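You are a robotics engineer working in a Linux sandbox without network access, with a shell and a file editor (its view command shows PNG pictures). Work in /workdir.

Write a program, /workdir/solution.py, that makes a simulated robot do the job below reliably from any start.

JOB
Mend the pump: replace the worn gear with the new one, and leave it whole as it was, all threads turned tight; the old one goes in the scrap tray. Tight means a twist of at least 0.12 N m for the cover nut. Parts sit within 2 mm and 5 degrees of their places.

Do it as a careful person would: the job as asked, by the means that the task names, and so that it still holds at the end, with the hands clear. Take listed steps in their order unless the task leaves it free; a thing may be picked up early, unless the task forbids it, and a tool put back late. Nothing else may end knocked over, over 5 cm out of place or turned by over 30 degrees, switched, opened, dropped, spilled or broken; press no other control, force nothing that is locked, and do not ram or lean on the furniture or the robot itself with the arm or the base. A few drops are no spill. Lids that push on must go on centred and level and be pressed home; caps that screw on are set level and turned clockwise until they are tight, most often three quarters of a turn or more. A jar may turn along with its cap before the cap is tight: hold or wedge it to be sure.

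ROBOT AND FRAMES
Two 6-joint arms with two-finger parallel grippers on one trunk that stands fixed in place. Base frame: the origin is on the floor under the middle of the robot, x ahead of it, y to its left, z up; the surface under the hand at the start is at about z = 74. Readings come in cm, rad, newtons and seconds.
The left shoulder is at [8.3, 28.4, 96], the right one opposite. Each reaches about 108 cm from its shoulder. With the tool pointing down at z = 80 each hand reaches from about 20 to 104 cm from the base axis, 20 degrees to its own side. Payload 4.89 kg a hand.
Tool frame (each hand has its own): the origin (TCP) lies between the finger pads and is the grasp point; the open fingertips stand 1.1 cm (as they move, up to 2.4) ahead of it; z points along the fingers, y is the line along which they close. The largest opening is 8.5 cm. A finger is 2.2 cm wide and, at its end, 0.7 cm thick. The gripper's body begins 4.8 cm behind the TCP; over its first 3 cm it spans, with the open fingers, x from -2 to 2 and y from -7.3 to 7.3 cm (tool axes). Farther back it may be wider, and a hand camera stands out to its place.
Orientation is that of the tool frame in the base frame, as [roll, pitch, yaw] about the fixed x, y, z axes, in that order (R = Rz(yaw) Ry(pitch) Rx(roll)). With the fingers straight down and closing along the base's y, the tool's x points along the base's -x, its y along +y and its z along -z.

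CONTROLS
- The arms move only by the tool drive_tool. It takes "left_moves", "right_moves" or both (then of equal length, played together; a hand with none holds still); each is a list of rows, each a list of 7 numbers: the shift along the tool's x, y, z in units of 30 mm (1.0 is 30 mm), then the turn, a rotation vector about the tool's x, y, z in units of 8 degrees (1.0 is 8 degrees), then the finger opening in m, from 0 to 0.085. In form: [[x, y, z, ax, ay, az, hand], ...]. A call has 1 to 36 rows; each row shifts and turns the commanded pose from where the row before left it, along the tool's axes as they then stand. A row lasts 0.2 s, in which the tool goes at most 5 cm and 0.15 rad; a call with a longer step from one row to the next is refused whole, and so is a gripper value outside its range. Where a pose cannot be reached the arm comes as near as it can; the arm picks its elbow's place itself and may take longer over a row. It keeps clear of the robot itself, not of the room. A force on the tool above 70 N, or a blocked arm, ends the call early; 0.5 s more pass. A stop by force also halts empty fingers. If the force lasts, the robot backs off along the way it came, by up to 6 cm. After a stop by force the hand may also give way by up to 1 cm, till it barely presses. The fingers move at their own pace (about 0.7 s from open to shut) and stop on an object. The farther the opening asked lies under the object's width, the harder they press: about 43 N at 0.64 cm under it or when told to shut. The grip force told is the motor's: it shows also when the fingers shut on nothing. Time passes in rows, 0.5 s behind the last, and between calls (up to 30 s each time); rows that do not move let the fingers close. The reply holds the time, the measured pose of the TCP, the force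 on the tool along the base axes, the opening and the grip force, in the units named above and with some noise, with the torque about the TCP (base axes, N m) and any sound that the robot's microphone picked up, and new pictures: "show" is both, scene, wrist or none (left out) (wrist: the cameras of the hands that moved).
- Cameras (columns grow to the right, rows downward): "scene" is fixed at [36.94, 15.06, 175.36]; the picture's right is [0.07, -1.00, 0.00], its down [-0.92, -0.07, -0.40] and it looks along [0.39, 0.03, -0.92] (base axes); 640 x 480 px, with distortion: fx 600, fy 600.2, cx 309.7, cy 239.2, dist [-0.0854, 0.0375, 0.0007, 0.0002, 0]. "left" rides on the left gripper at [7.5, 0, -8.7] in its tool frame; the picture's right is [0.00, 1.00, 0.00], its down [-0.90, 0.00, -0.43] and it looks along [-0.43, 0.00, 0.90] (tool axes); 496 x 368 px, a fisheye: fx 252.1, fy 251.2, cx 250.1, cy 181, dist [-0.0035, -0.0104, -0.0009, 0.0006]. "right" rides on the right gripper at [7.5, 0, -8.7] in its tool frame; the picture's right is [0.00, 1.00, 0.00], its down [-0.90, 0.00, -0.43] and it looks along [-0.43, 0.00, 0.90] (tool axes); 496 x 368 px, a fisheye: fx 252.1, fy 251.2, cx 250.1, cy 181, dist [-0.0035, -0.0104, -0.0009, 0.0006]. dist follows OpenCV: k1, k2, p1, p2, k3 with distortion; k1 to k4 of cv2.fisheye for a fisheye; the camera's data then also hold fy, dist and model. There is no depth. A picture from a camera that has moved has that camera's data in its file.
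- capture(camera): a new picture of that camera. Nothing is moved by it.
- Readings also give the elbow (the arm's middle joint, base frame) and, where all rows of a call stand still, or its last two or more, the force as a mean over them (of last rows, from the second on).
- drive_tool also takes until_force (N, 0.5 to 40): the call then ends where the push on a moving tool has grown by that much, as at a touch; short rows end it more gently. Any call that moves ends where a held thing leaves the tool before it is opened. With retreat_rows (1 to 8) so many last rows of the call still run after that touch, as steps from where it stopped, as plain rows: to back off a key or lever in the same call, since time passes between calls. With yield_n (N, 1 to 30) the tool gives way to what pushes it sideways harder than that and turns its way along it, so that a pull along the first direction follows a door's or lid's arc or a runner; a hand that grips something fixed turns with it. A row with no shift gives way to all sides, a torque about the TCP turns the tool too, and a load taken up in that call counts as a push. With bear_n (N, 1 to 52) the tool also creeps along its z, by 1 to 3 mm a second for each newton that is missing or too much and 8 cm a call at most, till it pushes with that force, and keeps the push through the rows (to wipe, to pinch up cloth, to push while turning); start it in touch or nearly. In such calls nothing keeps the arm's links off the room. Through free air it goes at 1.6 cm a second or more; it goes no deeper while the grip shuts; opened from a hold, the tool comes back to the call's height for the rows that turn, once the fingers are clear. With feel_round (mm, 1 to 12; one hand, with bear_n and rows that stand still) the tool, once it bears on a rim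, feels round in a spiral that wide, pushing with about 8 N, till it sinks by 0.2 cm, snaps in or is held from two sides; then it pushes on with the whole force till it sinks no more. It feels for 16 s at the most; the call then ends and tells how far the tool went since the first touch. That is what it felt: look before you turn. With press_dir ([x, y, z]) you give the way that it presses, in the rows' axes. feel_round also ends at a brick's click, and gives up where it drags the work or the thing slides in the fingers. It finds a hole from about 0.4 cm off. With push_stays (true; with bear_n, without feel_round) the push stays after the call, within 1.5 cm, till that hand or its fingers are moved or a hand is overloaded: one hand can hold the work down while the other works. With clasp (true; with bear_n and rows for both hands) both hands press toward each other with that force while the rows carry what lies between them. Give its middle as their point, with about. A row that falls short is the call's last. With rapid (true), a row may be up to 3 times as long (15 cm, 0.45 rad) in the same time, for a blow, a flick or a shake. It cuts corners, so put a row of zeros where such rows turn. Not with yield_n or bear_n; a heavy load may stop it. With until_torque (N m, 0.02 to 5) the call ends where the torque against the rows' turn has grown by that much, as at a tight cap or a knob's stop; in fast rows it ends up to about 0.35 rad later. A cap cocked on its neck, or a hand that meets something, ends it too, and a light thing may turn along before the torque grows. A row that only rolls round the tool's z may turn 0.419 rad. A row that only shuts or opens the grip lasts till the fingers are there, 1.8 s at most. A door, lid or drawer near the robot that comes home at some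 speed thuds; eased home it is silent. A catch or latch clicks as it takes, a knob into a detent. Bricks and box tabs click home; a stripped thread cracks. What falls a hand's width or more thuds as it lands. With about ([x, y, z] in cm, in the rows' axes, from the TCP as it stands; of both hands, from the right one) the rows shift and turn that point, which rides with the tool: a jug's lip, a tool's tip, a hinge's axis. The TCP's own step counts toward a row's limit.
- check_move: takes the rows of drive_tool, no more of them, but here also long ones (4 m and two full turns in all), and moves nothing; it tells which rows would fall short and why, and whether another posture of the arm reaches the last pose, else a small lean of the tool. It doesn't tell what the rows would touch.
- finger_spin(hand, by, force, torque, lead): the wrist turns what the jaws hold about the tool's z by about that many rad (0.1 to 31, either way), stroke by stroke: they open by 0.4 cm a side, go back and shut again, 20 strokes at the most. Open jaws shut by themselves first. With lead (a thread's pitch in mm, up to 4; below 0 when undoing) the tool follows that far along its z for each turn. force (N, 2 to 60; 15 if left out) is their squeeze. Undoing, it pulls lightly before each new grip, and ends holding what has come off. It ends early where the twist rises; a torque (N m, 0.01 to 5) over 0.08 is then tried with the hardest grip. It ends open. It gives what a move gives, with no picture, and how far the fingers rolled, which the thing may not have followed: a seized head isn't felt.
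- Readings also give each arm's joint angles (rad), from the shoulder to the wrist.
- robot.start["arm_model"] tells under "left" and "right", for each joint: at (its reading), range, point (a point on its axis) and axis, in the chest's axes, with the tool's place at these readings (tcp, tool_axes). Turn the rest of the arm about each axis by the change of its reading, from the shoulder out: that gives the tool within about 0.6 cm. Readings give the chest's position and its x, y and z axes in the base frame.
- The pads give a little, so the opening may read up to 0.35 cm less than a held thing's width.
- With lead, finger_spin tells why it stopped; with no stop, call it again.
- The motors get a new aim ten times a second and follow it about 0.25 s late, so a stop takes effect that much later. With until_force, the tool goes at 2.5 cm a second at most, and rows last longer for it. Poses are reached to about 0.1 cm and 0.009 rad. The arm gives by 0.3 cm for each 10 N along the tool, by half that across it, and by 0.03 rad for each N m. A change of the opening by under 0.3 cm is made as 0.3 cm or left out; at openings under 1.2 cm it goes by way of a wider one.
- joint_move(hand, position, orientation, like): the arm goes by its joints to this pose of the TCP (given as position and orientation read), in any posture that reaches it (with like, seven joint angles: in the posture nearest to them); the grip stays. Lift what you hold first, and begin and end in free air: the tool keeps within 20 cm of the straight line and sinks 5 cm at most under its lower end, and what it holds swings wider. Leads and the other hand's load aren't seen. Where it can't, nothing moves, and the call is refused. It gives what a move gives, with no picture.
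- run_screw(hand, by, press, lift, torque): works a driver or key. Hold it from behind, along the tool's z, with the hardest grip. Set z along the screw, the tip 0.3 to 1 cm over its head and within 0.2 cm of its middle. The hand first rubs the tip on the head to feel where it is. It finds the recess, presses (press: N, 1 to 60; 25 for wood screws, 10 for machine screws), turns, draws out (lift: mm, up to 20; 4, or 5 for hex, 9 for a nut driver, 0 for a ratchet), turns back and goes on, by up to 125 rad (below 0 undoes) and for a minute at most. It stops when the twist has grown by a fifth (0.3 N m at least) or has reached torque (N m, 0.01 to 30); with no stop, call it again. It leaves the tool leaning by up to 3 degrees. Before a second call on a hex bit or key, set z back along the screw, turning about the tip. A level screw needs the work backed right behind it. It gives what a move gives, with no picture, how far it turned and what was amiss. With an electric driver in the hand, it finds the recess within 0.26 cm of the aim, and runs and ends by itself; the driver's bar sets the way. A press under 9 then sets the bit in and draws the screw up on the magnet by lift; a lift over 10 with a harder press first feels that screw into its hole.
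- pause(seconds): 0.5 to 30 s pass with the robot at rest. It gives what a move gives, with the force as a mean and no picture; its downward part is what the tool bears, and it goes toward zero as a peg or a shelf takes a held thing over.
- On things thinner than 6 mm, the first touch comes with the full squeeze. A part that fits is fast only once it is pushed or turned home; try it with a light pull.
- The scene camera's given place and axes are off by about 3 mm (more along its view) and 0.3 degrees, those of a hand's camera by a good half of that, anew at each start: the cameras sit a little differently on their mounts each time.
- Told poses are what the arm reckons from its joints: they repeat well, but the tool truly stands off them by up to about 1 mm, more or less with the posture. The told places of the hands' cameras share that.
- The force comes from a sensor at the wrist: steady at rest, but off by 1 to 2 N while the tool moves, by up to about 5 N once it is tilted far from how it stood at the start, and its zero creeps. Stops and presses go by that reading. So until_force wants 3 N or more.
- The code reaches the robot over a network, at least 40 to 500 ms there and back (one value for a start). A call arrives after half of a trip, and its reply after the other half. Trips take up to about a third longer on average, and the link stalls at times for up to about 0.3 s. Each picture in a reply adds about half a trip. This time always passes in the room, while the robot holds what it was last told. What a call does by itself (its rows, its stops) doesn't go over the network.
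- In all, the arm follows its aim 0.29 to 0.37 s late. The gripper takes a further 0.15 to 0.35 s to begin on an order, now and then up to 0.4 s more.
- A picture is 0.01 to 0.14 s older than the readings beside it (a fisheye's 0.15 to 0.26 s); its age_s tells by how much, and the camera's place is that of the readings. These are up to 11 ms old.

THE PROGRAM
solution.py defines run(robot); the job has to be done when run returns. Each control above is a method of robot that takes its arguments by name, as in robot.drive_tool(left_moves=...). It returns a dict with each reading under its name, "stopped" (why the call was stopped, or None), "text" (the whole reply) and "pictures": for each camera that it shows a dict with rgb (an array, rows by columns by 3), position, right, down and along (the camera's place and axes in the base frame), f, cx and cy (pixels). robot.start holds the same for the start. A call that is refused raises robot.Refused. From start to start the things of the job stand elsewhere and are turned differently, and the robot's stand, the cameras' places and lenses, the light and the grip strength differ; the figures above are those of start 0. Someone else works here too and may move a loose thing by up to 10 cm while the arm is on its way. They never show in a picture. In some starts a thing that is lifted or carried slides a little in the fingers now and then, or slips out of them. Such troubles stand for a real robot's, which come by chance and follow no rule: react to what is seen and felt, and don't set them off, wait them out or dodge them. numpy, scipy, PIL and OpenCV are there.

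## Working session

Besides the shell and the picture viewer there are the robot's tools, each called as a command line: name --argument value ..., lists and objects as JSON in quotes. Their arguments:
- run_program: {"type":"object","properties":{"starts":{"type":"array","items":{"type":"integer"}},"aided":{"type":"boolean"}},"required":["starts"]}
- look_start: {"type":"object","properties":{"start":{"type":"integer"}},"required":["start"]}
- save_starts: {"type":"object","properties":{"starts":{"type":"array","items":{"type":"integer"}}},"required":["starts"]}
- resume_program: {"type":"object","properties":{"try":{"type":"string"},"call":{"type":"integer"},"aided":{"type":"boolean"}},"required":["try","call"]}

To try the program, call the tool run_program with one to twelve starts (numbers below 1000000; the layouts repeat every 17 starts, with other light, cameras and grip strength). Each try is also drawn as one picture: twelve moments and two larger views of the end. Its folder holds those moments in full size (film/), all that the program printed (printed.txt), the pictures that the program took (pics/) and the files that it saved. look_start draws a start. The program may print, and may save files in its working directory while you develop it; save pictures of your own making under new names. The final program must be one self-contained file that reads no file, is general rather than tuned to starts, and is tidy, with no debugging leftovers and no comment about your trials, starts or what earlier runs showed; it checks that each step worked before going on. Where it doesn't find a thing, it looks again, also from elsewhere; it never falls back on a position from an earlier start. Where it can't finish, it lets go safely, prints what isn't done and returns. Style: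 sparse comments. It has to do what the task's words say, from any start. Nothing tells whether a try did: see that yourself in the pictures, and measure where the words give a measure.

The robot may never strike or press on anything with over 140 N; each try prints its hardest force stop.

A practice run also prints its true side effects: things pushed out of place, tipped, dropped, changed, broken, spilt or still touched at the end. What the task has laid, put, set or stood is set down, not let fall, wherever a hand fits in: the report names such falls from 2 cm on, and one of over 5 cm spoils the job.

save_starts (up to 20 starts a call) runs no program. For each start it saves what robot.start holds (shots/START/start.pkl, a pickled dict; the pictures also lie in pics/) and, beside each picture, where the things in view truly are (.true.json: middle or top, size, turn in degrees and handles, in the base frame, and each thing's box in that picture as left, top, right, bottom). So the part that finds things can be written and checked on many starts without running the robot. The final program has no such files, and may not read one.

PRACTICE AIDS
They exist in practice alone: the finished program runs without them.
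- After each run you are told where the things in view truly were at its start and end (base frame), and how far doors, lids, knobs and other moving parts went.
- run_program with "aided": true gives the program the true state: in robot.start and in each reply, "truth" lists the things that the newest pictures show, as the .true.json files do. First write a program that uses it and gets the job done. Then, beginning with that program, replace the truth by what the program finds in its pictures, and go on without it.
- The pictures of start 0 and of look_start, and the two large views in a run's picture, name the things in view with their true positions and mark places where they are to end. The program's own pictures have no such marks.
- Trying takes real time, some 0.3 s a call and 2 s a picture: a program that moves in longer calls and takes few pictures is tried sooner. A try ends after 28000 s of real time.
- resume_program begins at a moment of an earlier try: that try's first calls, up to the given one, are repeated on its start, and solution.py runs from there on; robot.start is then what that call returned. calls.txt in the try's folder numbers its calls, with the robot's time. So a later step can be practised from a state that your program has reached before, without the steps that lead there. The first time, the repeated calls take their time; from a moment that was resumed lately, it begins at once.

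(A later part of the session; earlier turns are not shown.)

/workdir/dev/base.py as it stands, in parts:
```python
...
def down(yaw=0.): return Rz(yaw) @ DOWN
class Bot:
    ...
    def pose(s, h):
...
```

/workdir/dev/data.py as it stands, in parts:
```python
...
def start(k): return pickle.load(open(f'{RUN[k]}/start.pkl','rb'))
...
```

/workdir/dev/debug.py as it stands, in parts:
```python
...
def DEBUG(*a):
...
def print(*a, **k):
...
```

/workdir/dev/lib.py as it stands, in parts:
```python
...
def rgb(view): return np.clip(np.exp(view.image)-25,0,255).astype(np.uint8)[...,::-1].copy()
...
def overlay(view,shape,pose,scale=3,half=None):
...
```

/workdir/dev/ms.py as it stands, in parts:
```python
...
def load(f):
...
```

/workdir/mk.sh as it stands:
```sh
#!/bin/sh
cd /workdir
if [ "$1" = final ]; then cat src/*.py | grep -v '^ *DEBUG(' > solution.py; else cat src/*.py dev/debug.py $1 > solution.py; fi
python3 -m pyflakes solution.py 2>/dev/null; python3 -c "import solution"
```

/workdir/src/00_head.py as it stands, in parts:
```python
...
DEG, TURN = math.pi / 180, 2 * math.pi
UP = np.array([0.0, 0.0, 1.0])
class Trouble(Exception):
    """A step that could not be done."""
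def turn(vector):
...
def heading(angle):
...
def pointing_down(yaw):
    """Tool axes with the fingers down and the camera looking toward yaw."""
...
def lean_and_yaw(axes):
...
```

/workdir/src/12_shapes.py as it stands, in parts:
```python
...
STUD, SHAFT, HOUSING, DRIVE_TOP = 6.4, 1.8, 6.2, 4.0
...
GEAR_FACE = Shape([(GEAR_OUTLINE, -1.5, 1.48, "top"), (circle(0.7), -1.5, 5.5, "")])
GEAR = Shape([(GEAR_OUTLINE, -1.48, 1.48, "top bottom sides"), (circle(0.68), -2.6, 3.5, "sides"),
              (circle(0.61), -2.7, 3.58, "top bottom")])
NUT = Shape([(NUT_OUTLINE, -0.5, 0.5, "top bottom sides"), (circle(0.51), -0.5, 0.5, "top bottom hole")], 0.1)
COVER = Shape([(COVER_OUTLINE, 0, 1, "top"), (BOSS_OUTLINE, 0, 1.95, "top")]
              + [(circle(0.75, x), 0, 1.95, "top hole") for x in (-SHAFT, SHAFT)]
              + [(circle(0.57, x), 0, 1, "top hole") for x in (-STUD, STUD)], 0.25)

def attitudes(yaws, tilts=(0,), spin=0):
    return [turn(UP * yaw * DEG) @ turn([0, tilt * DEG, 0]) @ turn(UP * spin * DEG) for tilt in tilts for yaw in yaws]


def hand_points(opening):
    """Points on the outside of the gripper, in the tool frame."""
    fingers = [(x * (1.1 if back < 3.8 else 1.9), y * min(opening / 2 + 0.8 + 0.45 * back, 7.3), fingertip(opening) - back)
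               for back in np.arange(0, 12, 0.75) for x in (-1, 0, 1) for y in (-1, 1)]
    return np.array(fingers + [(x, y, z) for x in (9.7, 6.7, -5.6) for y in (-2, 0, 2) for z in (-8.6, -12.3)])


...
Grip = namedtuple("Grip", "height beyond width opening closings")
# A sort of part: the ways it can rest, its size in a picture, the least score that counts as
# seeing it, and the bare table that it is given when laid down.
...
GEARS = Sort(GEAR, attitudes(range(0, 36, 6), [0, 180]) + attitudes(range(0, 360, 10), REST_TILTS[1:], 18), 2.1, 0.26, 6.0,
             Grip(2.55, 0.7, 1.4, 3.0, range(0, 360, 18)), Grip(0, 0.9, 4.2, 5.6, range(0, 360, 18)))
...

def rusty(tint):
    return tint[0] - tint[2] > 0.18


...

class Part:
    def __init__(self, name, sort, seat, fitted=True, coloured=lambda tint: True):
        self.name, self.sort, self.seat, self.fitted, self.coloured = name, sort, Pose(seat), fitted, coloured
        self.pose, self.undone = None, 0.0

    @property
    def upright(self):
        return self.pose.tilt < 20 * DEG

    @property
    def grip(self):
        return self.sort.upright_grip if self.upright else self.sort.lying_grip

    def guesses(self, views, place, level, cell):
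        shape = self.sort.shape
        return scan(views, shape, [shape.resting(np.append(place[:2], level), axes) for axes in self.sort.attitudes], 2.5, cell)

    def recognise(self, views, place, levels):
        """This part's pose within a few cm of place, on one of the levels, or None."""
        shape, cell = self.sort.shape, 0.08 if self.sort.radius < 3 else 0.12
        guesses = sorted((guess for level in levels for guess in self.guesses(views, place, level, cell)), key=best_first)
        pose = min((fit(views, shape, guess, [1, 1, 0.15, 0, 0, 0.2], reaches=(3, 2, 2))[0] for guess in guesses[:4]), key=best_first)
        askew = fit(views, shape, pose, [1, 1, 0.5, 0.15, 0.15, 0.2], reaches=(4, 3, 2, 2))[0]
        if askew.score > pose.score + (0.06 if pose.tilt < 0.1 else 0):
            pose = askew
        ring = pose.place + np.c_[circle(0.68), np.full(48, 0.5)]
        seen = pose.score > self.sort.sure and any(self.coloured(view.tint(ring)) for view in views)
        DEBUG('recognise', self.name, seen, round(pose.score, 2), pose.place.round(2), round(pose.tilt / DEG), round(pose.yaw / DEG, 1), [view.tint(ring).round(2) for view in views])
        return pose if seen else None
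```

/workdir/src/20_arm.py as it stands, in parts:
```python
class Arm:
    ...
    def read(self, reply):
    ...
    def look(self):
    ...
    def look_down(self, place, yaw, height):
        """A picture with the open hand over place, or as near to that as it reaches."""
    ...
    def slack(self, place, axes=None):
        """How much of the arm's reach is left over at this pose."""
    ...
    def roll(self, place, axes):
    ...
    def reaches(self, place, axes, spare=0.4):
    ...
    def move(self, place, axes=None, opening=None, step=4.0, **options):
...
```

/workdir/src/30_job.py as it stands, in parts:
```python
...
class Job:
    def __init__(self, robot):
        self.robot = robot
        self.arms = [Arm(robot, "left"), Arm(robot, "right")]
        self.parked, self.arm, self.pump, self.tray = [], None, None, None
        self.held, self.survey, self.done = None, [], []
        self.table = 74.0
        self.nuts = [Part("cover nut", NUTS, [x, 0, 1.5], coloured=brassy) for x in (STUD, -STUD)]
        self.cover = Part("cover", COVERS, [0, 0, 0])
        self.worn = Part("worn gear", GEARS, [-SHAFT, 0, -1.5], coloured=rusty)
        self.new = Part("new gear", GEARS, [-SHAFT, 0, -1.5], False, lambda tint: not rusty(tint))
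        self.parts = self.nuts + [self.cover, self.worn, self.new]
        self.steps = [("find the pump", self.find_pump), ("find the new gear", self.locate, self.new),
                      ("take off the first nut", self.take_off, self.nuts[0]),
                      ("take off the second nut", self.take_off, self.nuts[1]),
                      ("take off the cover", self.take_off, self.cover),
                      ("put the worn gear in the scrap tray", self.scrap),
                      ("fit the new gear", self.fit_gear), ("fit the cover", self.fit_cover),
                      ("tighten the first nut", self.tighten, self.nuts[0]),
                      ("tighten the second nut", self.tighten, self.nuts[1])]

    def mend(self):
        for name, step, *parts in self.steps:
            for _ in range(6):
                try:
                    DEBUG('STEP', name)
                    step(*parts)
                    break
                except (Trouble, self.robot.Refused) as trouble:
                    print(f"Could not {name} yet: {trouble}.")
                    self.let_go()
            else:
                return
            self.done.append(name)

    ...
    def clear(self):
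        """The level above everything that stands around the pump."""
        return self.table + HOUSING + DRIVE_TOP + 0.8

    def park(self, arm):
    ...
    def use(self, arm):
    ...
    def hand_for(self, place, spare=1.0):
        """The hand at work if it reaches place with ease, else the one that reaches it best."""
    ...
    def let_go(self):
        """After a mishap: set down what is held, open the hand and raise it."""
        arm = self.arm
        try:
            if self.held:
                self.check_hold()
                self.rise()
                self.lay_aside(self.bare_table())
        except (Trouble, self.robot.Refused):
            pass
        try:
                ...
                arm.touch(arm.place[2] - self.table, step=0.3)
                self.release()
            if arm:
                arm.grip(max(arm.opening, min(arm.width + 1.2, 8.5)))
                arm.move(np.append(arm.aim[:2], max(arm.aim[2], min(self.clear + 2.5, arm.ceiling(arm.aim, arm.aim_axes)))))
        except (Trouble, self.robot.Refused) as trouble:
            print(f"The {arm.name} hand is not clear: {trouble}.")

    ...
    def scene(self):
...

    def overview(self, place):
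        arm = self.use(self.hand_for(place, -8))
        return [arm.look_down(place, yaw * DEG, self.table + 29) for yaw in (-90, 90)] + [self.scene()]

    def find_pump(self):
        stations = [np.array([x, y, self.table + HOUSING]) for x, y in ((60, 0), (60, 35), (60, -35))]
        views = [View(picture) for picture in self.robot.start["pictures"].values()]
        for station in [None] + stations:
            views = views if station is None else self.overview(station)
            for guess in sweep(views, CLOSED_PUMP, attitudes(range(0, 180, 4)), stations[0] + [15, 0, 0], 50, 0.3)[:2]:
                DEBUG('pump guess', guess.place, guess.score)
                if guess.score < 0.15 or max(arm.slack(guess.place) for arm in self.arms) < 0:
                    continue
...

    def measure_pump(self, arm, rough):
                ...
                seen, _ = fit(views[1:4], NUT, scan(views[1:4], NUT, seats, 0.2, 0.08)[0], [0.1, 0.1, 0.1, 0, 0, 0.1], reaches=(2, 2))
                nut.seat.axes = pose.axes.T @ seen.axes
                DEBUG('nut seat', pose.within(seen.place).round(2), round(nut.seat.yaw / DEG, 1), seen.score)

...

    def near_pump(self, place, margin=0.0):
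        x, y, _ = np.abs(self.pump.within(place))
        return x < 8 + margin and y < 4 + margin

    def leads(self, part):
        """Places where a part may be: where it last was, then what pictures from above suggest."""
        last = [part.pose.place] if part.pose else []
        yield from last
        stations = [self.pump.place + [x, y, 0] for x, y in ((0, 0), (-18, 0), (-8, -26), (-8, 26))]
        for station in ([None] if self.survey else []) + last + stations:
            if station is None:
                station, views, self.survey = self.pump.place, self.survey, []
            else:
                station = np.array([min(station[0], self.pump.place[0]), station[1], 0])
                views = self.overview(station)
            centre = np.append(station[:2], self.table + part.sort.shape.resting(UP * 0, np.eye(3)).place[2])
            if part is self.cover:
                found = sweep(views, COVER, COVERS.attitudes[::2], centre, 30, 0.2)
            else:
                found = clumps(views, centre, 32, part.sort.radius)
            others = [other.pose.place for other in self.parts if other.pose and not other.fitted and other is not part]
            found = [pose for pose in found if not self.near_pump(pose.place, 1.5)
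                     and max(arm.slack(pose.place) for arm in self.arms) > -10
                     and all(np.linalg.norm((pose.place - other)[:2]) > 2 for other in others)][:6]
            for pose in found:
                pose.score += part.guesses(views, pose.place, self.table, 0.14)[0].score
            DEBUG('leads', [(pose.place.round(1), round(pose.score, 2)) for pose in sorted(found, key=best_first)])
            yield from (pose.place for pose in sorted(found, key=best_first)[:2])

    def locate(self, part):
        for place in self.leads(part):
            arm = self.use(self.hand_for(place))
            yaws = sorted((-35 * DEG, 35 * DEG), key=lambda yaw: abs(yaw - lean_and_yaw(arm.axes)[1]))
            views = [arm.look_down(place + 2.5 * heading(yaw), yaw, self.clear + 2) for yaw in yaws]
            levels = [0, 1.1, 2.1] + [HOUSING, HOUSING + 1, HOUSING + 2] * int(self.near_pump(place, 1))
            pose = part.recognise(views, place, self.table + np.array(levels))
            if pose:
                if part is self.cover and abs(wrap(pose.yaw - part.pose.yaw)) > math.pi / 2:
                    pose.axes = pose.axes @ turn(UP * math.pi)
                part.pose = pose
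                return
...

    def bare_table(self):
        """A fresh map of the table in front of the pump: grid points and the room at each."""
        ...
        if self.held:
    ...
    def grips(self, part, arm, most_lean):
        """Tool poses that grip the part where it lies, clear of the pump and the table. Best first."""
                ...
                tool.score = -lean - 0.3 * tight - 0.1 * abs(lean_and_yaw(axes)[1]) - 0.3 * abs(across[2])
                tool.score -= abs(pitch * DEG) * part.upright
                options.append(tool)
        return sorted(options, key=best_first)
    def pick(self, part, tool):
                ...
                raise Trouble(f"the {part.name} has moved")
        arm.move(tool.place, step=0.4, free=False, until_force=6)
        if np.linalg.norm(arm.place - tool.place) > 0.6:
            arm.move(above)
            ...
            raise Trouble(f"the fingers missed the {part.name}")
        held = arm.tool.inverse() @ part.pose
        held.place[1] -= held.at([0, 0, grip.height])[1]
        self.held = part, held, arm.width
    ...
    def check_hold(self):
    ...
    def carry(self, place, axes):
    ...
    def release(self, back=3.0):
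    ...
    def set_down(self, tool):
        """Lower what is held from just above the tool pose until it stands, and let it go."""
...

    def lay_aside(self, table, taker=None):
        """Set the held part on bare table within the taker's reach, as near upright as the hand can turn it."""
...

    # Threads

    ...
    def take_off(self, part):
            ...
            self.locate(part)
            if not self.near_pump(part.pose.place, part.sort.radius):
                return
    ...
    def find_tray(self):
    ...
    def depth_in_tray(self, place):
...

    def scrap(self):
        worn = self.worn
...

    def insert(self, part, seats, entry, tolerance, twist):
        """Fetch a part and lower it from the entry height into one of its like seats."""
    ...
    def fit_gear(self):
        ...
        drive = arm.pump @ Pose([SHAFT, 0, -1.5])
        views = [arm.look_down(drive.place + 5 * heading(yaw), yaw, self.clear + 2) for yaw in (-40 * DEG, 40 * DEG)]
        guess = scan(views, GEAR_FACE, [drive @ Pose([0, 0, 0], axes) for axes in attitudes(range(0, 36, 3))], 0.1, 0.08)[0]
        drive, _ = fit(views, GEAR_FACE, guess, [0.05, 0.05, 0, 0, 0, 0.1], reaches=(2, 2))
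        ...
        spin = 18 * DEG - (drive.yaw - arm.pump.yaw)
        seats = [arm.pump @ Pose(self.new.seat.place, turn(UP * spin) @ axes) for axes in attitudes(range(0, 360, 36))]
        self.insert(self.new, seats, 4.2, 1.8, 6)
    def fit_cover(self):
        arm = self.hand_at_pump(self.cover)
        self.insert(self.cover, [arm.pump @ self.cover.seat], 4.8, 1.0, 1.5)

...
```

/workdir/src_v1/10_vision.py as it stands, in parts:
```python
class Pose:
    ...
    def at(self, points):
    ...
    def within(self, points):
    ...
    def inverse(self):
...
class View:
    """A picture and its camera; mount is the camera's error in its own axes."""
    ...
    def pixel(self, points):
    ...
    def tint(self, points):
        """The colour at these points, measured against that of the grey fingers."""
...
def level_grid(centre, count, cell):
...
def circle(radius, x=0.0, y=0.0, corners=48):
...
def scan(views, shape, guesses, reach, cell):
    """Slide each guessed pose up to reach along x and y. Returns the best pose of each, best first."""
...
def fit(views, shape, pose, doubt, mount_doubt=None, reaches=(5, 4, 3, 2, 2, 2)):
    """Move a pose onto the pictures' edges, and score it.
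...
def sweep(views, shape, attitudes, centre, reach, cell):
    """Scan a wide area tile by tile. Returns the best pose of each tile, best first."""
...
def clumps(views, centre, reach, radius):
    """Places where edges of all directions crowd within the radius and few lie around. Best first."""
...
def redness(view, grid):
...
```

```bash
cd /workdir && cat dev/data.py dev/mont.py; cat >> dev/lib.py <<'EOF'
def S(run,i):
    r=pickle.load(open(glob.glob(f'/workdir/runs/{run}/snap_{i:03d}_*.pkl')[0],'rb'))
    p=list(r['pictures'].values())[0]; t=r.get('tool')
    v=View(p,r.get('mount',np.zeros(6)),Pose(t[0],t[1]) if t else None,t[2] if t else None); v.truth=r.get('truth'); return v
def crop(v,place,half=40,scale=4):
    c=v.pixel(np.array(place,float)); return cv2.resize(cv2.getRectSubPix(rgb(v),(2*half,2*half),(float(c[0]),float(c[1]))),None,fx=scale,fy=scale,interpolation=cv2.INTER_CUBIC)
def grid(ims,cols,path):
    h=max(i.shape[0] for i in ims); w=max(i.shape[1] for i in ims); rows=(len(ims)+cols-1)//cols
    out=np.zeros((rows*h,cols*w,3),np.uint8)
    for k,i in enumerate(ims): out[k//cols*h:k//cols*h+i.shape[0],k%cols*w:k%cols*w+i.shape[1]]=i
    cv2.imwrite(path,out)
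EOF
cat > dev/t_a.py <<'EOF'
from lib import *
R='018_start16'; ims=[]
for ids,pl in (((31,32,34),(62.7,19,75.9)),((65,66,68),(62.3,36.46,75.95)),((95,96,98),(73.5,31.2,75.9))):
    vs=[S(R,i) for i in ids]
    print([t for t in vs[0].truth if t['name']=='new gear'] if isinstance(vs[0].truth,list) else vs[0].truth)
    part=Part('g',GEARS,[0,0,0]); pose=part.recognise(vs[:2],np.array(pl),74.05+np.array([0,1.1,2.1]))
    print(pose.place,pose.tilt/DEG,pose.axes[2], math.atan2(pose.axes[2,1],-pose.axes[2,0])/DEG)
    ims+= [crop(v,pl,50,3) for v in vs]+[overlay(vs[2],GEAR,pose,3,50)]
grid(ims,4,'v/a.png')
EOF
python3 dev/t_a.py
```

```text
import pickle, glob, re, sys
sys.path.insert(0,'/workdir/dev')
RUN={int(re.search(r'start(\d+)',d).group(1)):d for p in ('013','014','015') for d in glob.glob(f'/workdir/runs/{p}_start*')}
def snap(start,i,run=None):
    f=glob.glob(f'{run or RUN[start]}/snap_{i:03d}_*')
    if not f: return None,None
    r=pickle.load(open(f[0],'rb')); r['file']=f[0]; return list(r['pictures'].values())[0], r
def start(k): return pickle.load(open(f'{RUN[k]}/start.pkl','rb'))
def truth(r,name): return [t for t in r['truth'] if t['name']==name and 'centre' in t]
import sys, cv2, numpy as np
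def mont(ims, cols, scale=1.0, labels=None):
    ims=[cv2.resize(i,None,fx=scale,fy=scale,interpolation=cv2.INTER_CUBIC if scale>=1 else cv2.INTER_AREA) for i in ims]
    H=max(i.shape[0] for i in ims); W=max(i.shape[1] for i in ims)
    rows=(len(ims)+cols-1)//cols
    out=np.zeros((H*rows,W*cols,3),np.uint8)
    for k,i in enumerate(ims):
        if i.ndim==2: i=cv2.cvtColor(i,cv2.COLOR_GRAY2BGR)
        y,x=k//cols*H,k%cols*W
        out[y:y+i.shape[0],x:x+i.shape[1]]=i
        if labels: cv2.putText(out,str(labels[k]),(x+4,y+14),0,0.45,(0,255,255),1)
    return out
if __name__=='__main__':
    out,cols,scale=sys.argv[1],int(sys.argv[2]),float(sys.argv[3])
    fs=sys.argv[4:]
    cv2.imwrite(out,mont([cv2.imread(f) for f in fs],cols,scale,[f.split('/')[-1][:-4] for f in fs]))
[{'name': 'new gear', 'centre': [62.8, 19.4, 76.1], 'size': [4.3, 4.1, 6.3], 'yaw': -35.0, 'tilt': 90, 'foot_top_z': [73.1, 79.0]}]
[62.7  19.02 75.84] 92.9692300980781 [-0.93  0.37 -0.05] 21.860731999191245
[{'name': 'new gear', 'centre': [62.3, 36.8, 76.1], 'size': [4.3, 4.1, 6.3], 'yaw': 158.0, 'tilt': 90, 'foot_top_z': [73.2, 79.1]}]
[62.3  36.46 75.97] 90.52767327762979 [-0.93  0.38 -0.01] 22.127120761899565
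[{'name': 'new gear', 'centre': [73.8, 31.0, 76.1], 'size': [4.3, 4.1, 6.3], 'yaw': 62.0, 'tilt': 89, 'foot_top_z': [73.1, 79.0]}]
[73.51 31.17 75.83] 89.4261126871087 [-0.95  0.32  0.01] 18.75858419003425
```

View /workdir/v/a.png

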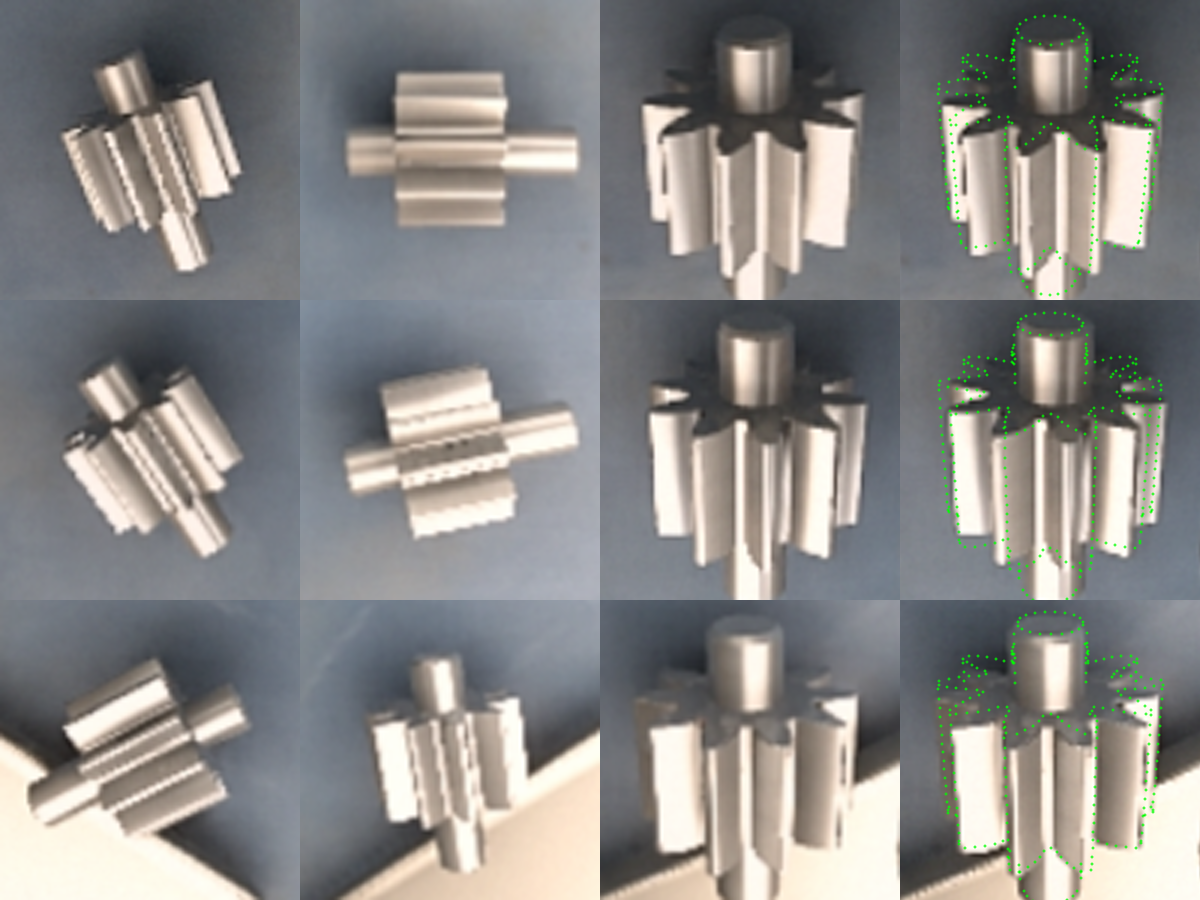

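```bash
cd /workdir && ls runs/018_start16/pics | grep scene.png | tr '\n' ' '; cat >> dev/lib.py <<'EOF'
import json
def SC(run,n):
    f=sorted(glob.glob(f'/workdir/runs/{run}/pics/*_scene.png'))[n]
    j=json.load(open(f[:-3]+'json')) if glob.glob(f[:-3]+'json') else json.load(open(f'/workdir/runs/{run}/pics/000_scene.json'))
    j['rgb']=cv2.imread(f)[...,::-1]; return View(j)
EOF
cat > dev/t_a.py <<'EOF'
from lib import *
R='018_start16'
vs=[S(R,39),S(R,40),SC(R,2)]
c=np.array([61.8,16.2,76.75])
print([(p.place.round(1),round(p.score,2)) for p in clumps(vs,c,32,2.1)][:12])
for v in vs: print([(p.place.round(1),round(p.score,2)) for p in clumps([v],c,32,2.1)][:5])
grid([cv2.resize(rgb(v),(496,368)) for v in vs],3,'v/a.png')
EOF
python3 dev/t_a.py
```

```text
000_scene.png 022_scene.png 040_scene.png 229_scene.png 242_scene.png 255_scene.png 268_scene.png 281_scene.png 328_scene.png 372_scene.png 468_scene.png [(array([77.6,  9.7, 76.8]), np.float64(0.31)), (array([67.8,  7.5, 76.8]), np.float64(0.27)), (array([90.2, 35.3, 76.8]), np.float64(0.26)), (array([80.9,  0.2, 76.8]), np.float64(0.26)), (array([ 44.8, -11.3,  76.8]), np.float64(0.25)), (array([87.2,  1.2, 76.8]), np.float64(0.25)), (array([ 62.6, -10. ,  76.8]), np.float64(0.24)), (array([86.8,  9.3, 76.8]), np.float64(0.23)), (array([61.6, 34.1, 76.8]), np.float64(0.22)), (array([45.3, 24. , 76.8]), np.float64(0.22)), (array([ 62.6, -15.5,  76.8]), np.float64(0.22)), (array([89.9, 16.7, 76.8]), np.float64(0.22))]
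[(array([ 62.6, -10. ,  76.8]), np.float64(0.41)), (array([ 76.8, -15.3,  76.8]), np.float64(0.36)), (array([ 62.6, -15.5,  76.8]), np.float64(0.35)), (array([77.5, 10.2, 76.8]), np.float64(0.32)), (array([67.9,  8.3, 76.8]), np.float64(0.32))]
[(array([67.8,  7.2, 76.8]), np.float64(0.36)), (array([61.6, 34.1, 76.8]), np.float64(0.36)), (array([79.2, -0.4, 76.8]), np.float64(0.3)), (array([87. ,  8. , 76.8]), np.float64(0.26)), (array([77.6,  9.6, 76.8]), np.float64(0.25))]
[(array([86. ,  8.6, 76.8]), np.float64(0.3)), (array([ 44.8, -11.3,  76.8]), np.float64(0.25)), (array([36.3, 23.8, 76.8]), np.float64(0.25)), (array([90.4, 34.8, 76.8]), np.float64(0.25)), (array([81. ,  0.9, 76.8]), np.float64(0.24))]
```

View /workdir/v/a.png

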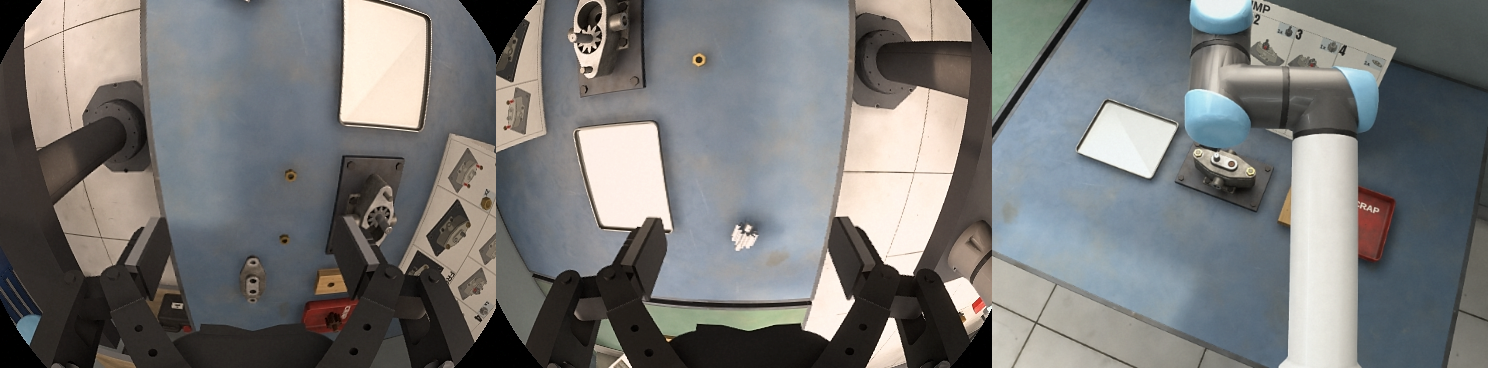

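```bash
cd /workdir && python3 - <<'EOF'
def rep(a,b):
    global s
    assert s.count(a)==1,(s.count(a),a)
    s=s.replace(a,b)
def between(a,b,new):
    global s
    i=s.index(a); j=s.index(b,i) if b else len(s)
    s=s[:i]+new+s[j:]

p='src/12_shapes.py'; s=open(p).read()
between("# A sort of part:","def rusty",'''# A sort of part: its whole shape and what shows of it in its seat, the ways it rests on a level
# and askew, its size in a picture, the least score that counts as seeing it, and the bare table
# that it is given when laid down.
Sort = namedtuple("Sort", "shape face attitudes askew radius sure room upright_grip lying_grip")
REST_TILTS = (0, 43, 90, 123)
NUTS = Sort(NUT, None, attitudes(range(0, 60, 6)) + attitudes(range(0, 180, 15), [90]),
            attitudes(range(0, 360, 30), [25, 50, 70], [0, 30]), 1.0, 0.33, 4.5,
            Grip(0, 0.32, 1.7, 2.8, range(0, 360, 60)), Grip(0, 0.5, 1.85, 3.0, range(0, 360, 30)))
GEARS = Sort(GEAR, GEAR_FACE, attitudes(range(0, 36, 6), [0, 180]) + attitudes(range(0, 360, 10), REST_TILTS[1:], [18]),
             attitudes(range(0, 360, 20), [15, 30, 58, 74, 106, 140, 160], [0, 18]), 2.1, 0.26, 6.0,
             Grip(2.55, 0.7, 1.4, 3.0, range(0, 360, 18)), Grip(0, 1.3, 4.2, 5.6, range(0, 360, 18)))
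COVERS = Sort(COVER, COVER, attitudes(range(0, 180, 3)),
              [tilted @ spun for spun in attitudes(range(0, 180, 8)) for angle in (15, 32) for way in range(0, 360, 45)
               for tilted in [turn(heading(way * DEG) * angle * DEG)]], 7.7, 0.4, 9.5,
              Grip(1.5, 0.35, 2.68, 4.2, (90, 270)), Grip(0.5, 0.3, 5.7, 7.0, (90, 270)))


''')
between("def attitudes","def hand_points",'''def attitudes(yaws, tilts=(0,), spins=(0,)):
    return [turn(UP * yaw * DEG) @ turn([0, tilt * DEG, 0]) @ turn(UP * spin * DEG)
            for tilt in tilts for yaw in yaws for spin in spins]


''')
between("class Part:",None,'''class Part:
    def __init__(self, name, sort, home, fitted=True, coloured=lambda tint: True):
        self.name, self.sort, self.home, self.fitted, self.coloured = name, sort, Pose(home), fitted, coloured
        self.seat, self.undone = self.home, 0.0
        self.pose, self.failed_grips = None, []

    @property
    def upright(self):
        return self.pose.tilt < 33 * DEG

    @property
    def grip(self):
        return self.sort.upright_grip if self.upright else self.sort.lying_grip

    def guesses(self, views, place, level, cell, askew=False, reach=2.5):
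        shape, place = self.sort.shape, np.append(place[:2], level)
        return scan(views, shape, [shape.resting(place, axes) for axes in (self.sort.askew if askew else self.sort.attitudes)], reach, cell)

    def shows_colour(self, views, pose):
        ring = pose.place + np.c_[circle(0.68), np.full(48, 0.5)]
        return any(self.coloured(view.tint(ring)) for view in views)

    def recognise(self, views, place, levels, possible):
        """This part's pose within a few cm of place, on one of the levels (height, askew), or None."""
        shape, cell, found = self.sort.shape, 0.08 if self.sort.radius < 3 else 0.12, []
        for level, askew in levels:
            guesses = list(filter(possible, self.guesses(views, place, level, cell * (1.5 if askew else 1), askew)))
            for guess in guesses[:3]:
                resting = guess if askew else fit(views, shape, guess, [1, 1, 0.15, 0, 0, 0.2], reaches=(3, 2, 2))[0]
                free = fit(views, shape, resting, [1, 1, 0.5, 0.15, 0.15, 0.2], reaches=(6, 4, 4, 3, 3, 2, 2)[0 if askew else 3:])[0]
                pose = free if askew or free.score > resting.score + 0.06 else resting
                if possible(pose) and self.shows_colour(views, pose):
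                    found.append(pose)
            found.sort(key=best_first)
            if found and found[0].score > 1.5 * self.sort.sure:
                break
        DEBUG('recognise', self.name, [(round(pose.score, 2), pose.place.round(2), round(pose.tilt / DEG), round(pose.yaw / DEG, 1)) for pose in found[:1]])
        return found[0] if found and found[0].score > self.sort.sure else None
''')
open(p,'w').write(s)

p='src/30_job.py'; s=open(p).read()
rep("for _ in range(6):","for _ in range(12):")
rep('''("tighten the second nut", self.tighten, self.nuts[1])]''','''("tighten the second nut", self.tighten, self.nuts[1]),
                      ("see the worn gear stay in the scrap tray", self.scrap)]''')
rep('''        return self.table + HOUSING + DRIVE_TOP + 0.8
''','''        loose = [part for part in self.parts if part.pose and not part.fitted and not (self.held and part is self.held[0])]
        return self.table + HOUSING + DRIVE_TOP + 0.8 + 2.5 * any(self.near_pump(part.pose.place, 3) for part in loose)
''')
between("    def overview(","    def find_pump",'''    def overview(self, place):
        arm = self.use(self.hand_for(place, -8))
        return [arm.look_down(place, yaw, self.table + 29) for yaw in self.nearest_first((-90, 0, 90))]

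    def close_up(self, place):
        arm = self.use(self.hand_for(place))
        return [arm.look_down(place + 2.5 * heading(yaw), yaw, self.clear + 2) for yaw in self.nearest_first((-35, 35))]

    def nearest_first(self, degrees):
        return np.radians(degrees[::-1] if lean_and_yaw(self.arm.axes)[1] > 0 else degrees)

''')
rep("views = views if station is None else self.overview(station)","views = views if station is None else self.overview(station) + [self.scene()]")
rep("nut.seat.axes = pose.axes.T @ seen.axes","nut.seat = Pose(nut.home.place, pose.axes.T @ seen.axes)")
between("    def near_pump(","    def bare_table(",'''    def near_pump(self, place, margin=0.0):
        x, y, _ = np.abs(self.pump.within(place))
        return x < 8 + margin and y < 4 + margin

    def taken(self, place, part):
        """Whether something else that is known stands at this place."""
        x, y, z = self.pump.within(place)
        if z < 0 and min(math.hypot(x - SHAFT, y), math.hypot(abs(x) - 9, abs(y) - 4.7) + 1) < 1.5:
            return True
        for other in self.parts:
            pose = self.pump @ other.seat if other.fitted else other.pose
            if other is not part and pose and not (other.fitted and (other is self.cover or place[2] > pose.place[2] + 1)):
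                near = np.abs(pose.within(place)[:2]) < (7, 3) if other is self.cover else np.linalg.norm((pose.place - place)[:2]) < 1.2
                if near.all() and not (other is self.cover and abs(place[2] - pose.place[2]) > 3.5):
                    return True
        return False

    def table_leads(self, part, views, station):
        centre = np.append(station[:2], self.table + part.sort.shape.resting(UP * 0, np.eye(3)).place[2])
        if part is self.cover:
            found = sweep(views, COVER, COVERS.attitudes[::2], centre, 30, 0.2)
        else:
            found = clumps(views, centre, 34, part.sort.radius)
        found = [pose for pose in found if not self.near_pump(pose.place, 1.5) and not self.taken(pose.place, part)
                 and max(arm.slack(pose.place) for arm in self.arms) > -10][:8]
        for pose in found:
            pose.score += part.guesses(views, pose.place, self.table, 0.14)[0].score
        DEBUG('leads', [(pose.place[:2].round(1), float(round(pose.score, 2))) for pose in sorted(found, key=best_first)[:4]])
        return [pose.place for pose in sorted(found, key=best_first)]

    def pump_leads(self, part):
        found = []
        for end in (-5, 5):
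            views = self.close_up(self.pump.at([end, 0, 0]))
            for side, level in ((-4, 1), (4, 1), (0, HOUSING + self.cover.fitted)):
                guesses = part.guesses(views, self.pump.at([end, side, 0]), self.table + level, part.sort.radius ** 0.5 / 10, reach=5.5)
                found += [pose for pose in guesses if not self.taken(pose.place, part) and part.shows_colour(views, pose)][:1]
        DEBUG('pump leads', [(pose.place.round(1), round(pose.score, 2)) for pose in sorted(found, key=best_first)[:4]])
        return [pose.place for pose in sorted(found, key=best_first)]

    def leads(self, part):
        """Lists of places where a part may be: where it last was, then what further pictures suggest."""
        last = [part.pose.place] if part.pose else []
        yield last
        if self.survey:
            views, self.survey = self.survey, []
            yield self.table_leads(part, views, self.pump.place)
        by_pump = last and self.near_pump(last[0], 4)
        if by_pump:
            yield self.pump_leads(part)
        for count, station in enumerate(last + [self.pump.place + [x, y, 0] for x, y in ((0, 0), (-18, 0), (-8, -30), (-8, 30))]):
            station = np.array([min(station[0], self.pump.place[0]), station[1], 0])
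            yield self.table_leads(part, self.overview(station), station)
            if count == 0 and not by_pump:
                yield self.pump_leads(part)

    def on_seat(self, part, views):
        """Whether the pictures show the part in its seat or standing proud of it; notes how it sits."""
        face, home = part.sort.face, (self.arm.pump or self.pump) @ part.home
        spins = attitudes(range(0, 36, 4) if part.sort is GEARS else [0])
        guess = scan(views, face, [home @ Pose(UP * z, axes) for z in np.arange(0, 4, 0.3) for axes in spins], 0.25, 0.08)[0]
        pose, _ = fit(views, face, guess, [0.1, 0.1, 0.2, 0, 0, 0.1], reaches=(3, 2, 2))
        DEBUG('on seat', part.name, round(pose.score, 2), home.within(pose.place).round(2), round((home.inverse() @ pose).yaw / DEG, 1))
        part.fitted = pose.score > 0.45 and part.shows_colour(views, pose @ Pose(UP * 2))
        if part.fitted:
            part.seat = part.home @ Pose(UP * max(pose.place[2] - home.place[2], 0), home.axes.T @ pose.axes)
        return part.fitted

    def locate(self, part):
        tried = []
        for places in self.leads(part):
            for place in [place for place in places if all(np.linalg.norm((place - old)[:2]) > 1.5 for old in tried)][:2]:
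                tried.append(place)
                views = self.close_up(place)
                if part.sort.face and np.linalg.norm(self.pump.within(place)[:2] - part.home.place[:2]) < 4 and self.on_seat(part, views):
                    return
                heights = [0, 1.1, 2.1]
                if self.near_pump(place, 1):
                    heights += [HOUSING, HOUSING + 1, HOUSING + 2, HOUSING - 1.5]
                levels = [(self.table + z, askew) for askew in (False, True)[:1 + (self.near_pump(place, 7) or self.patient)] for z in heights]
                pose = part.recognise(views, place, levels, lambda pose: not self.taken(pose.place, part))
                if pose:
                    if part is self.cover and pose.axes[:, 0] @ part.pose.axes[:, 0] < 0:
                        pose.axes = pose.axes @ turn(UP * math.pi)
                    part.pose, self.patient = pose, False
                    return
        self.patient = True
        raise Trouble(f"the {part.name} is not in sight")

''')
rep("self.table = 74.0","self.table, self.patient = 74.0, False")
rep('''                tool.score -= abs(pitch * DEG) * part.upright
''','''                tool.score -= abs(pitch * DEG) * part.upright + 0.5 * max(-along[0], 0)
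                tool.score -= sum(math.exp(-4 * (2 - (old.axes[:, 1] @ across) ** 2 - (old.axes[:, 2] @ along) ** 2))
                                  for old in part.failed_grips if np.linalg.norm(old.place - tool.place) < 1.5)
''')
rep('''        arm.move(tool.place, step=0.4, free=False, until_force=6)
        if np.linalg.norm(arm.place - tool.place) > 0.6:''','''        part.failed_grips.append(tool)
        arm.move(tool.place, step=0.4, free=False, until_force=6)
        if np.linalg.norm(arm.place - tool.place) > min(0.6, grip.beyond + 0.2):''')
rep('''        held = arm.tool.inverse() @ part.pose
''','''        part.failed_grips.clear()
        held = arm.tool.inverse() @ part.pose
''')
between("    def lay_aside(","    # Threads",'''    def placing(self, table, spots, yaws):
        """A tool pose that rests the held part on one of the spots, as near upright as the hand can turn it."""
        arm, (part, held, width), (grid, room) = self.arm, self.held, table
        pose, hand = arm.tool @ held, hand_points(width + 1.4)
        hinge = np.cross(UP, pose.axes[:, 2])
        hinge /= max(np.linalg.norm(hinge), 1e-9)

        def least_room(points):
            cells = np.rint((points - grid[0, 0])[:, :2] / (grid[1, 0, 0] - grid[0, 0, 0])).astype(int)
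            return room[tuple(np.clip(cells, 0, len(grid) - 1).T)].min()

        for tilt in REST_TILTS:
            axes = turn(hinge * (tilt * DEG - pose.tilt)) @ pose.axes
            if (axes @ held.axes.T)[2, 2] > -math.cos(56 * DEG):
                continue
            for spot in spots:
                for yaw in yaws:
                    rest = part.sort.shape.resting(spot, turn(UP * yaw * DEG) @ axes)
                    tool = rest @ held.inverse()
                    points = tool.at(hand)
                    wrist = tool.place - arm.hand_length * tool.axes[:, 2]
                    if (min(34, spot[0] - 5) < wrist[0] < spot[0] + 5 and points[:, 2].min() > self.table - 0.1
                            and arm.reaches(tool.place, tool.axes, 1.0) and arm.reaches(tool.place + UP * 8, tool.axes)
                            and least_room(points[points[:, 2] < self.table + 12]) > 0
                            and least_room(rest.at(part.sort.shape.corners)) > 1.5):
                        DEBUG('lay', part.name, tilt, spot, yaw, round(math.degrees(math.acos(-tool.axes[2, 2]))), round(points[:, 2].min() - self.table, 1))
                        return tool
        return None

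    def tip_up(self, table, origin):
        """Turn the held part toward upright, low over the table where it lay. False if there is no room."""
        arm, (part, held, _), (grid, room) = self.arm, self.held, table
        spot = np.append(origin.place[:2], self.table)
        if part.upright or origin.place[2] > self.table + 3 or self.near_pump(spot, 8):
            return False
        tool = self.placing((grid, np.where(np.linalg.norm(grid - spot, axis=-1) < 6, 6, room)), [spot], [0])
        if not tool or (tool @ held).tilt > origin.tilt - 20 * DEG or abs(arm.roll(tool.place, tool.axes) - arm.roll(arm.place, arm.axes)) > 2:
            return False
        arm.move(tool.place + UP * 1.2, tool.axes)
        self.check_hold()
        self.set_down(tool)
        return True

    def lay_aside(self, table, taker=None):
        """Set the held part on bare table in front of the pump, within the taker's reach."""
        arm, part, (grid, room) = self.arm, self.held[0], table
        wanted = part.sort.room + 4 * (not part.upright)
        spots, rooms = grid[::6, ::6].reshape(-1, 3), room[::6, ::6].ravel()
        cost = np.linalg.norm(spots - arm.place, axis=1) - 2 * np.minimum(rooms, wanted + 2) - 5 * np.minimum(rooms, wanted)
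        spots = [spots[k] for k in np.argsort(cost) if rooms[k] > 3.5 and spots[k, 0] < self.pump.place[0]
                 and all(a.slack(spots[k] + UP * 8) > 3 for a in (arm, taker or arm))]
        tool = self.placing(table, spots[:120], sorted(range(-180, 180, 15), key=abs))
        if not tool:
            raise Trouble(f"there is no room for the {part.name}")
        self.carry(tool.place + UP * 2.0, tool.axes)
        self.set_down(tool)

    def fetch(self, part, arm, suits=lambda tool: True):
        """Get the part upright into this hand, standing it up or handing it over by the table if need be."""
        for _ in range(7):
            if not part.fitted:
                self.locate(part)
            if part.fitted:
                part.pose = (arm.pump or self.pump) @ part.seat
            tools = [tool for tool in self.grips(part, arm, 1 * DEG) if suits(tool)] if part.upright else []
            if tools:
                self.use(arm)
                return self.pick(part, tools[0])
            choices = [(tools[0], helper) for helper in self.arms for tools in [self.grips(part, helper, 40 * DEG)] if tools]
            if not choices:
                raise Trouble(f"no hand can get at the {part.name}")
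            tool, helper = max(choices, key=lambda choice: choice[0].score + 0.2 * (choice[1] is self.arm))
            self.use(helper)
            table, origin = self.bare_table(), part.pose
            self.pick(part, tool)
            if not self.tip_up(table, origin):
                self.lay_aside(table, arm)
        raise Trouble(f"the {part.name} does not stay upright")

''')
rep("if not self.near_pump(part.pose.place, part.sort.radius):","if not part.fitted and not self.near_pump(part.pose.place, part.sort.radius + 2):")
between("    def scrap(self):","    def insert(",'''    def scrapped(self):
        """Whether the worn gear is seen in the scrap tray."""
        if not self.worn.fitted:
            self.locate(self.worn)
        self.find_tray()
        return not self.worn.fitted and self.depth_in_tray(self.worn.pose.place) > 1.5

    def scrap(self):
        worn = self.worn
        if self.scrapped():
            return
        middle = np.append(self.tray.mean(0), self.table + 0.4)
        spots = sorted((spot for spot in level_grid(middle, 13, 0.6).reshape(-1, 3) if self.depth_in_tray(spot) > 4.5),
                       key=lambda spot: np.linalg.norm(spot - middle))
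        source = (self.pump @ worn.seat if worn.fitted else worn.pose).place
        arms = sorted(self.arms, key=lambda arm: (arm.slack(source + UP * 4) < 1, not arm.pump))
        options = [(arm, spot) for arm in arms for spot in spots if arm.slack(spot + UP * 14) > 0.5]
        if not options:
            raise Trouble("the scrap tray is out of reach")
        arm, spot = options[0]
        self.fetch(worn, arm)
        tool = Pose(spot + UP * GEAR.resting(UP * 0, np.eye(3)).place[2] - pointing_down(0) @ self.held[1].place, pointing_down(0))
        self.carry(tool.place + UP * 4, tool.axes)
        red, shown = redness(arm.look(), level_grid(spot, 40, 0.25))
        DEBUG('red', red.sum() / max(shown.sum(), 1))
        if red.sum() < 0.45 * shown.sum():
            raise Trouble("the scrap tray has moved")
        self.set_down(tool)
        if not self.scrapped():
            raise Trouble("the worn gear is not in the scrap tray")

''')
rep('''                self.release()
                part.fitted = True
                return
''','''                self.release()
                if not self.on_seat(part, self.close_up(part.pose.place)) or part.seat.place[2] - part.home.place[2] > 0.3:
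                    raise Trouble(f"the {part.name} does not sit home")
                return
''')
rep("[arm.pump @ self.cover.seat]","[arm.pump @ self.cover.home]")
rep("Pose(self.new.seat.place, turn(UP * spin) @ axes)","Pose(self.new.home.place, turn(UP * spin) @ axes)")
rep("        views = [arm.look_down(drive.place + 5 * heading(yaw), yaw, self.clear + 2) for yaw in (-40 * DEG, 40 * DEG)]\n","        views = self.close_up(drive.place)\n")
open(p,'w').write(s)
EOF
cat > dev/stress.py <<'EOF'


import random as _rd
_J = {'job': None, 'left': {}, 'rd': None}
_init = Job.__init__
def _i(self, robot):
    _init(self, robot); _J['job'] = self; _J['rd'] = _rd.Random(SEED + int(np.asarray(robot.start['pictures']['scene']['rgb']).sum()) % 100000)
Job.__init__ = _i
_follow = Arm.follow
def _f(self, poses, free=True, **o):
    job, rd = _J['job'], _J['rd']
    if job and job.held and job.arm is self and 'until_force' not in o and len(poses) > 4 and free:
        part, held, width = job.held
        key = (part.name, len(job.done))
        near = [k for k, p in enumerate(poses) if job.near_pump(p[0], 2.5) or (part is job.worn and job.tray is not None and job.depth_in_tray(p[0]) > -3 and rd.random() < .15)]
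        if near and _J['left'].setdefault(key, DROPS.get(part.name, 0)) > 0:
            _J['left'][key] -= 1
            track = [(self.aim,)] + list(poses)
            moving = [k for k in near if np.linalg.norm((track[k + 1][0] - track[k][0])[:2]) > 0.5] or near
            k = rd.choice(moving if rd.random() < .8 else near); share = rd.random()
            last = (track[k][0] + (poses[k][0] - track[k][0]) * share, poses[k][1], poses[k][2])
            _follow(self, poses[:k] + [last])
            if self.width > width - 0.5:
                self.grip(min(width + 2.5, 8.5)); self.move(self.aim + UP * 0.01); self.width = 0
                tr = self.robot.capture(camera='scene').get('truth') or []
                tr += self.robot.capture(camera=self.name).get('truth') or []
                DEBUG('DROP', part.name, job.pump.within((self.tool @ held).place).round(1), '->', sorted({(tuple(job.pump.within(np.array(t['centre'])).round(1).tolist()), t.get('tilt')) for t in tr if part.name in t['name'] and 'centre' in t}, key=str))
            return 'dropped'
    return _follow(self, poses, free, **o)
Arm.follow = _f
EOF
(cat dev/stress.py; echo "SEED, DROPS = 1, {'cover nut': 1, 'cover': 1, 'worn gear': 1, 'new gear': 2}") > dev/x.py; ./mk.sh dev/x.py
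```

```text
(no output)
```

run_program --starts '[8,13]' --aided true

```text
start 8: the program ran to its end; ended at 1103 s after 651 calls; force stops 0; side effects: none; picture: runs/019_start8/film.png
truly, at the start (base frame, cm): long drive gear middle [63.5, 26.8, 80.1], turned -90.0 degrees; new gear middle [49.9, 10.6, 77.1], turned 54.0 degrees; pump cover middle [63.5, 25.0, 81.2], turned -90.0 degrees; cover nut middle [63.5, 31.4, 81.7], turned -90.0 degrees; cover nut middle [63.5, 18.6, 81.7], turned -90.0 degrees; worn gear middle [63.5, 23.2, 79.1], turned -72.0 degrees; scrap tray top [63.5, -8.5, 74.4], turned -90.0 degrees; steel parts tray middle [64.0, 51.5, 74.7], turned -90.0 degrees; scrap tray middle [63.5, -8.5, 75.5], turned -90.0 degrees; wooden gear block middle [63.5, 6.0, 75.1], turned -90.0 degrees
truly, at the end (base frame, cm): long drive gear middle [63.5, 26.8, 80.1], turned -91.0 degrees; new gear middle [63.5, 23.2, 79.1], turned -142.0 degrees; pump cover middle [40.9, 40.9, 75.0], turned -164.0 degrees; cover nut middle [48.5, 32.0, 74.5], turned 176.0 degrees; cover nut middle [47.0, 21.4, 74.5], turned 145.0 degrees; worn gear middle [63.3, -8.6, 77.5], turned -162.0 degrees; scrap tray top [63.5, -8.5, 74.4], turned -90.0 degrees; steel parts tray middle [64.0, 51.5, 74.7], turned -90.0 degrees
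Could not take off the first nut yet: the cover nut slipped out of the fingers.
Could not take off the first nut yet: no hand can get at the cover nut.
Could not take off the first nut yet: no hand can get at the cover nut.
Could not take off the first nut yet: no hand can get at the cover nut.
Could not take off the first nut yet: no hand can get at the cover nut.
Could not take off the first nut yet: no hand can get at the cover nut.
Could not take off the first nut yet: no hand can get at the cover nut.
Could not take off the second nut yet: the cover nut slipped out of the fingers.
Could not take off the second nut yet: the fingers missed the cover nut.
Could not take off the second nut yet: no hand can get at the cover nut.
Could not take off the second nut yet: no hand can get at the cover nut.
Could not take off the cover yet: the cover slipped out of the fingers.
Could not put the worn gear in the scrap tray yet: the worn gear slipped out of the fingers.
Could not fit the new gear yet: the new gear slipped out of the fingers.
Could not fit the new gear yet: something is in the way at the new gear.
Could not fit the new gear yet: something is in the way at the new gear.
Could not fit the new gear yet: the new gear slipped out of the fingers.
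Could not fit the cover yet: the cover slipped out of the fingers.
Could not fit the cover yet: the fingers missed the cover.
Could not fit the cover yet: the fingers missed the cover.
Could not fit the cover yet: the fingers missed the cover.
Could not fit the cover yet: the fingers missed the cover.
Could not fit the cover yet: the fingers missed the cover.
Could not fit the cover yet: the fingers missed the cover.
Could not fit the cover yet: the fingers missed the cover.
Could not fit the cover yet: the fingers missed the cover.
Could not fit the cover yet: the fingers missed the cover.
Could not fit the cover yet: the fingers missed the cover.
Could not fit the cover yet: the fingers missed the cover.
Not done: fit the cover; tighten the first nut; tighten the second nut; see the worn gear stay in the scrap tray.

start 13: the program ran to its end; ended at 768 s after 323 calls; force stops 0; side effects: none; picture: runs/019_start13/film.png
truly, at the start (base frame, cm): long drive gear middle [73.5, 6.8, 80.1], turned -90.0 degrees; new gear middle [63.4, 3.0, 77.1], turned 149.0 degrees; pump cover middle [73.5, 5.0, 81.2], turned -90.0 degrees; cover nut middle [73.5, 11.4, 81.7], turned -90.0 degrees; cover nut middle [73.5, -1.4, 81.7], turned -90.0 degrees; worn gear middle [73.5, 3.2, 79.1], turned -72.0 degrees; scrap tray top [73.5, -28.5, 74.4], turned -90.0 degrees; scrap tray middle [73.5, -28.5, 75.5], turned -90.0 degrees; steel parts tray middle [74.0, 31.5, 74.7], turned -90.0 degrees; wooden gear block middle [73.5, -14.0, 75.1], turned -90.0 degrees
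truly, at the end (base frame, cm): long drive gear middle [73.5, 6.8, 80.1], turned -89.0 degrees; new gear middle [63.1, 3.2, 77.1], turned 150.0 degrees; pump cover middle [64.7, -3.9, 75.7], turned -108.0 degrees; cover nut middle [57.1, 12.0, 74.5], turned 71.0 degrees; cover nut middle [58.3, -7.7, 74.5], turned 171.0 degrees; worn gear middle [73.5, 3.2, 79.1], turned -75.0 degrees; scrap tray top [73.5, -28.5, 74.4], turned -90.0 degrees
Could not take off the first nut yet: the cover nut slipped out of the fingers.
Could not take off the second nut yet: the cover nut slipped out of the fingers.
Could not take off the cover yet: the cover slipped out of the fingers.
Could not take off the cover yet: the fingers missed the cover.
Could not take off the cover yet: the fingers missed the cover.
Could not take off the cover yet: the fingers missed the cover.
Could not take off the cover yet: the fingers missed the cover.
Could not take off the cover yet: the fingers missed the cover.
Could not take off the cover yet: the fingers missed the cover.
Could not take off the cover yet: the fingers missed the cover.
Could not take off the cover yet: the fingers missed the cover.
Could not take off the cover yet: the fingers missed the cover.
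Could not take off the cover yet: the fingers missed the cover.
Could not take off the cover yet: the fingers missed the cover.
Not done: take off the cover; put the worn gear in the scrap tray; fit the new gear; fit the cover; tighten the first nut; tighten the second nut; see the worn gear stay in the scrap tray.
```

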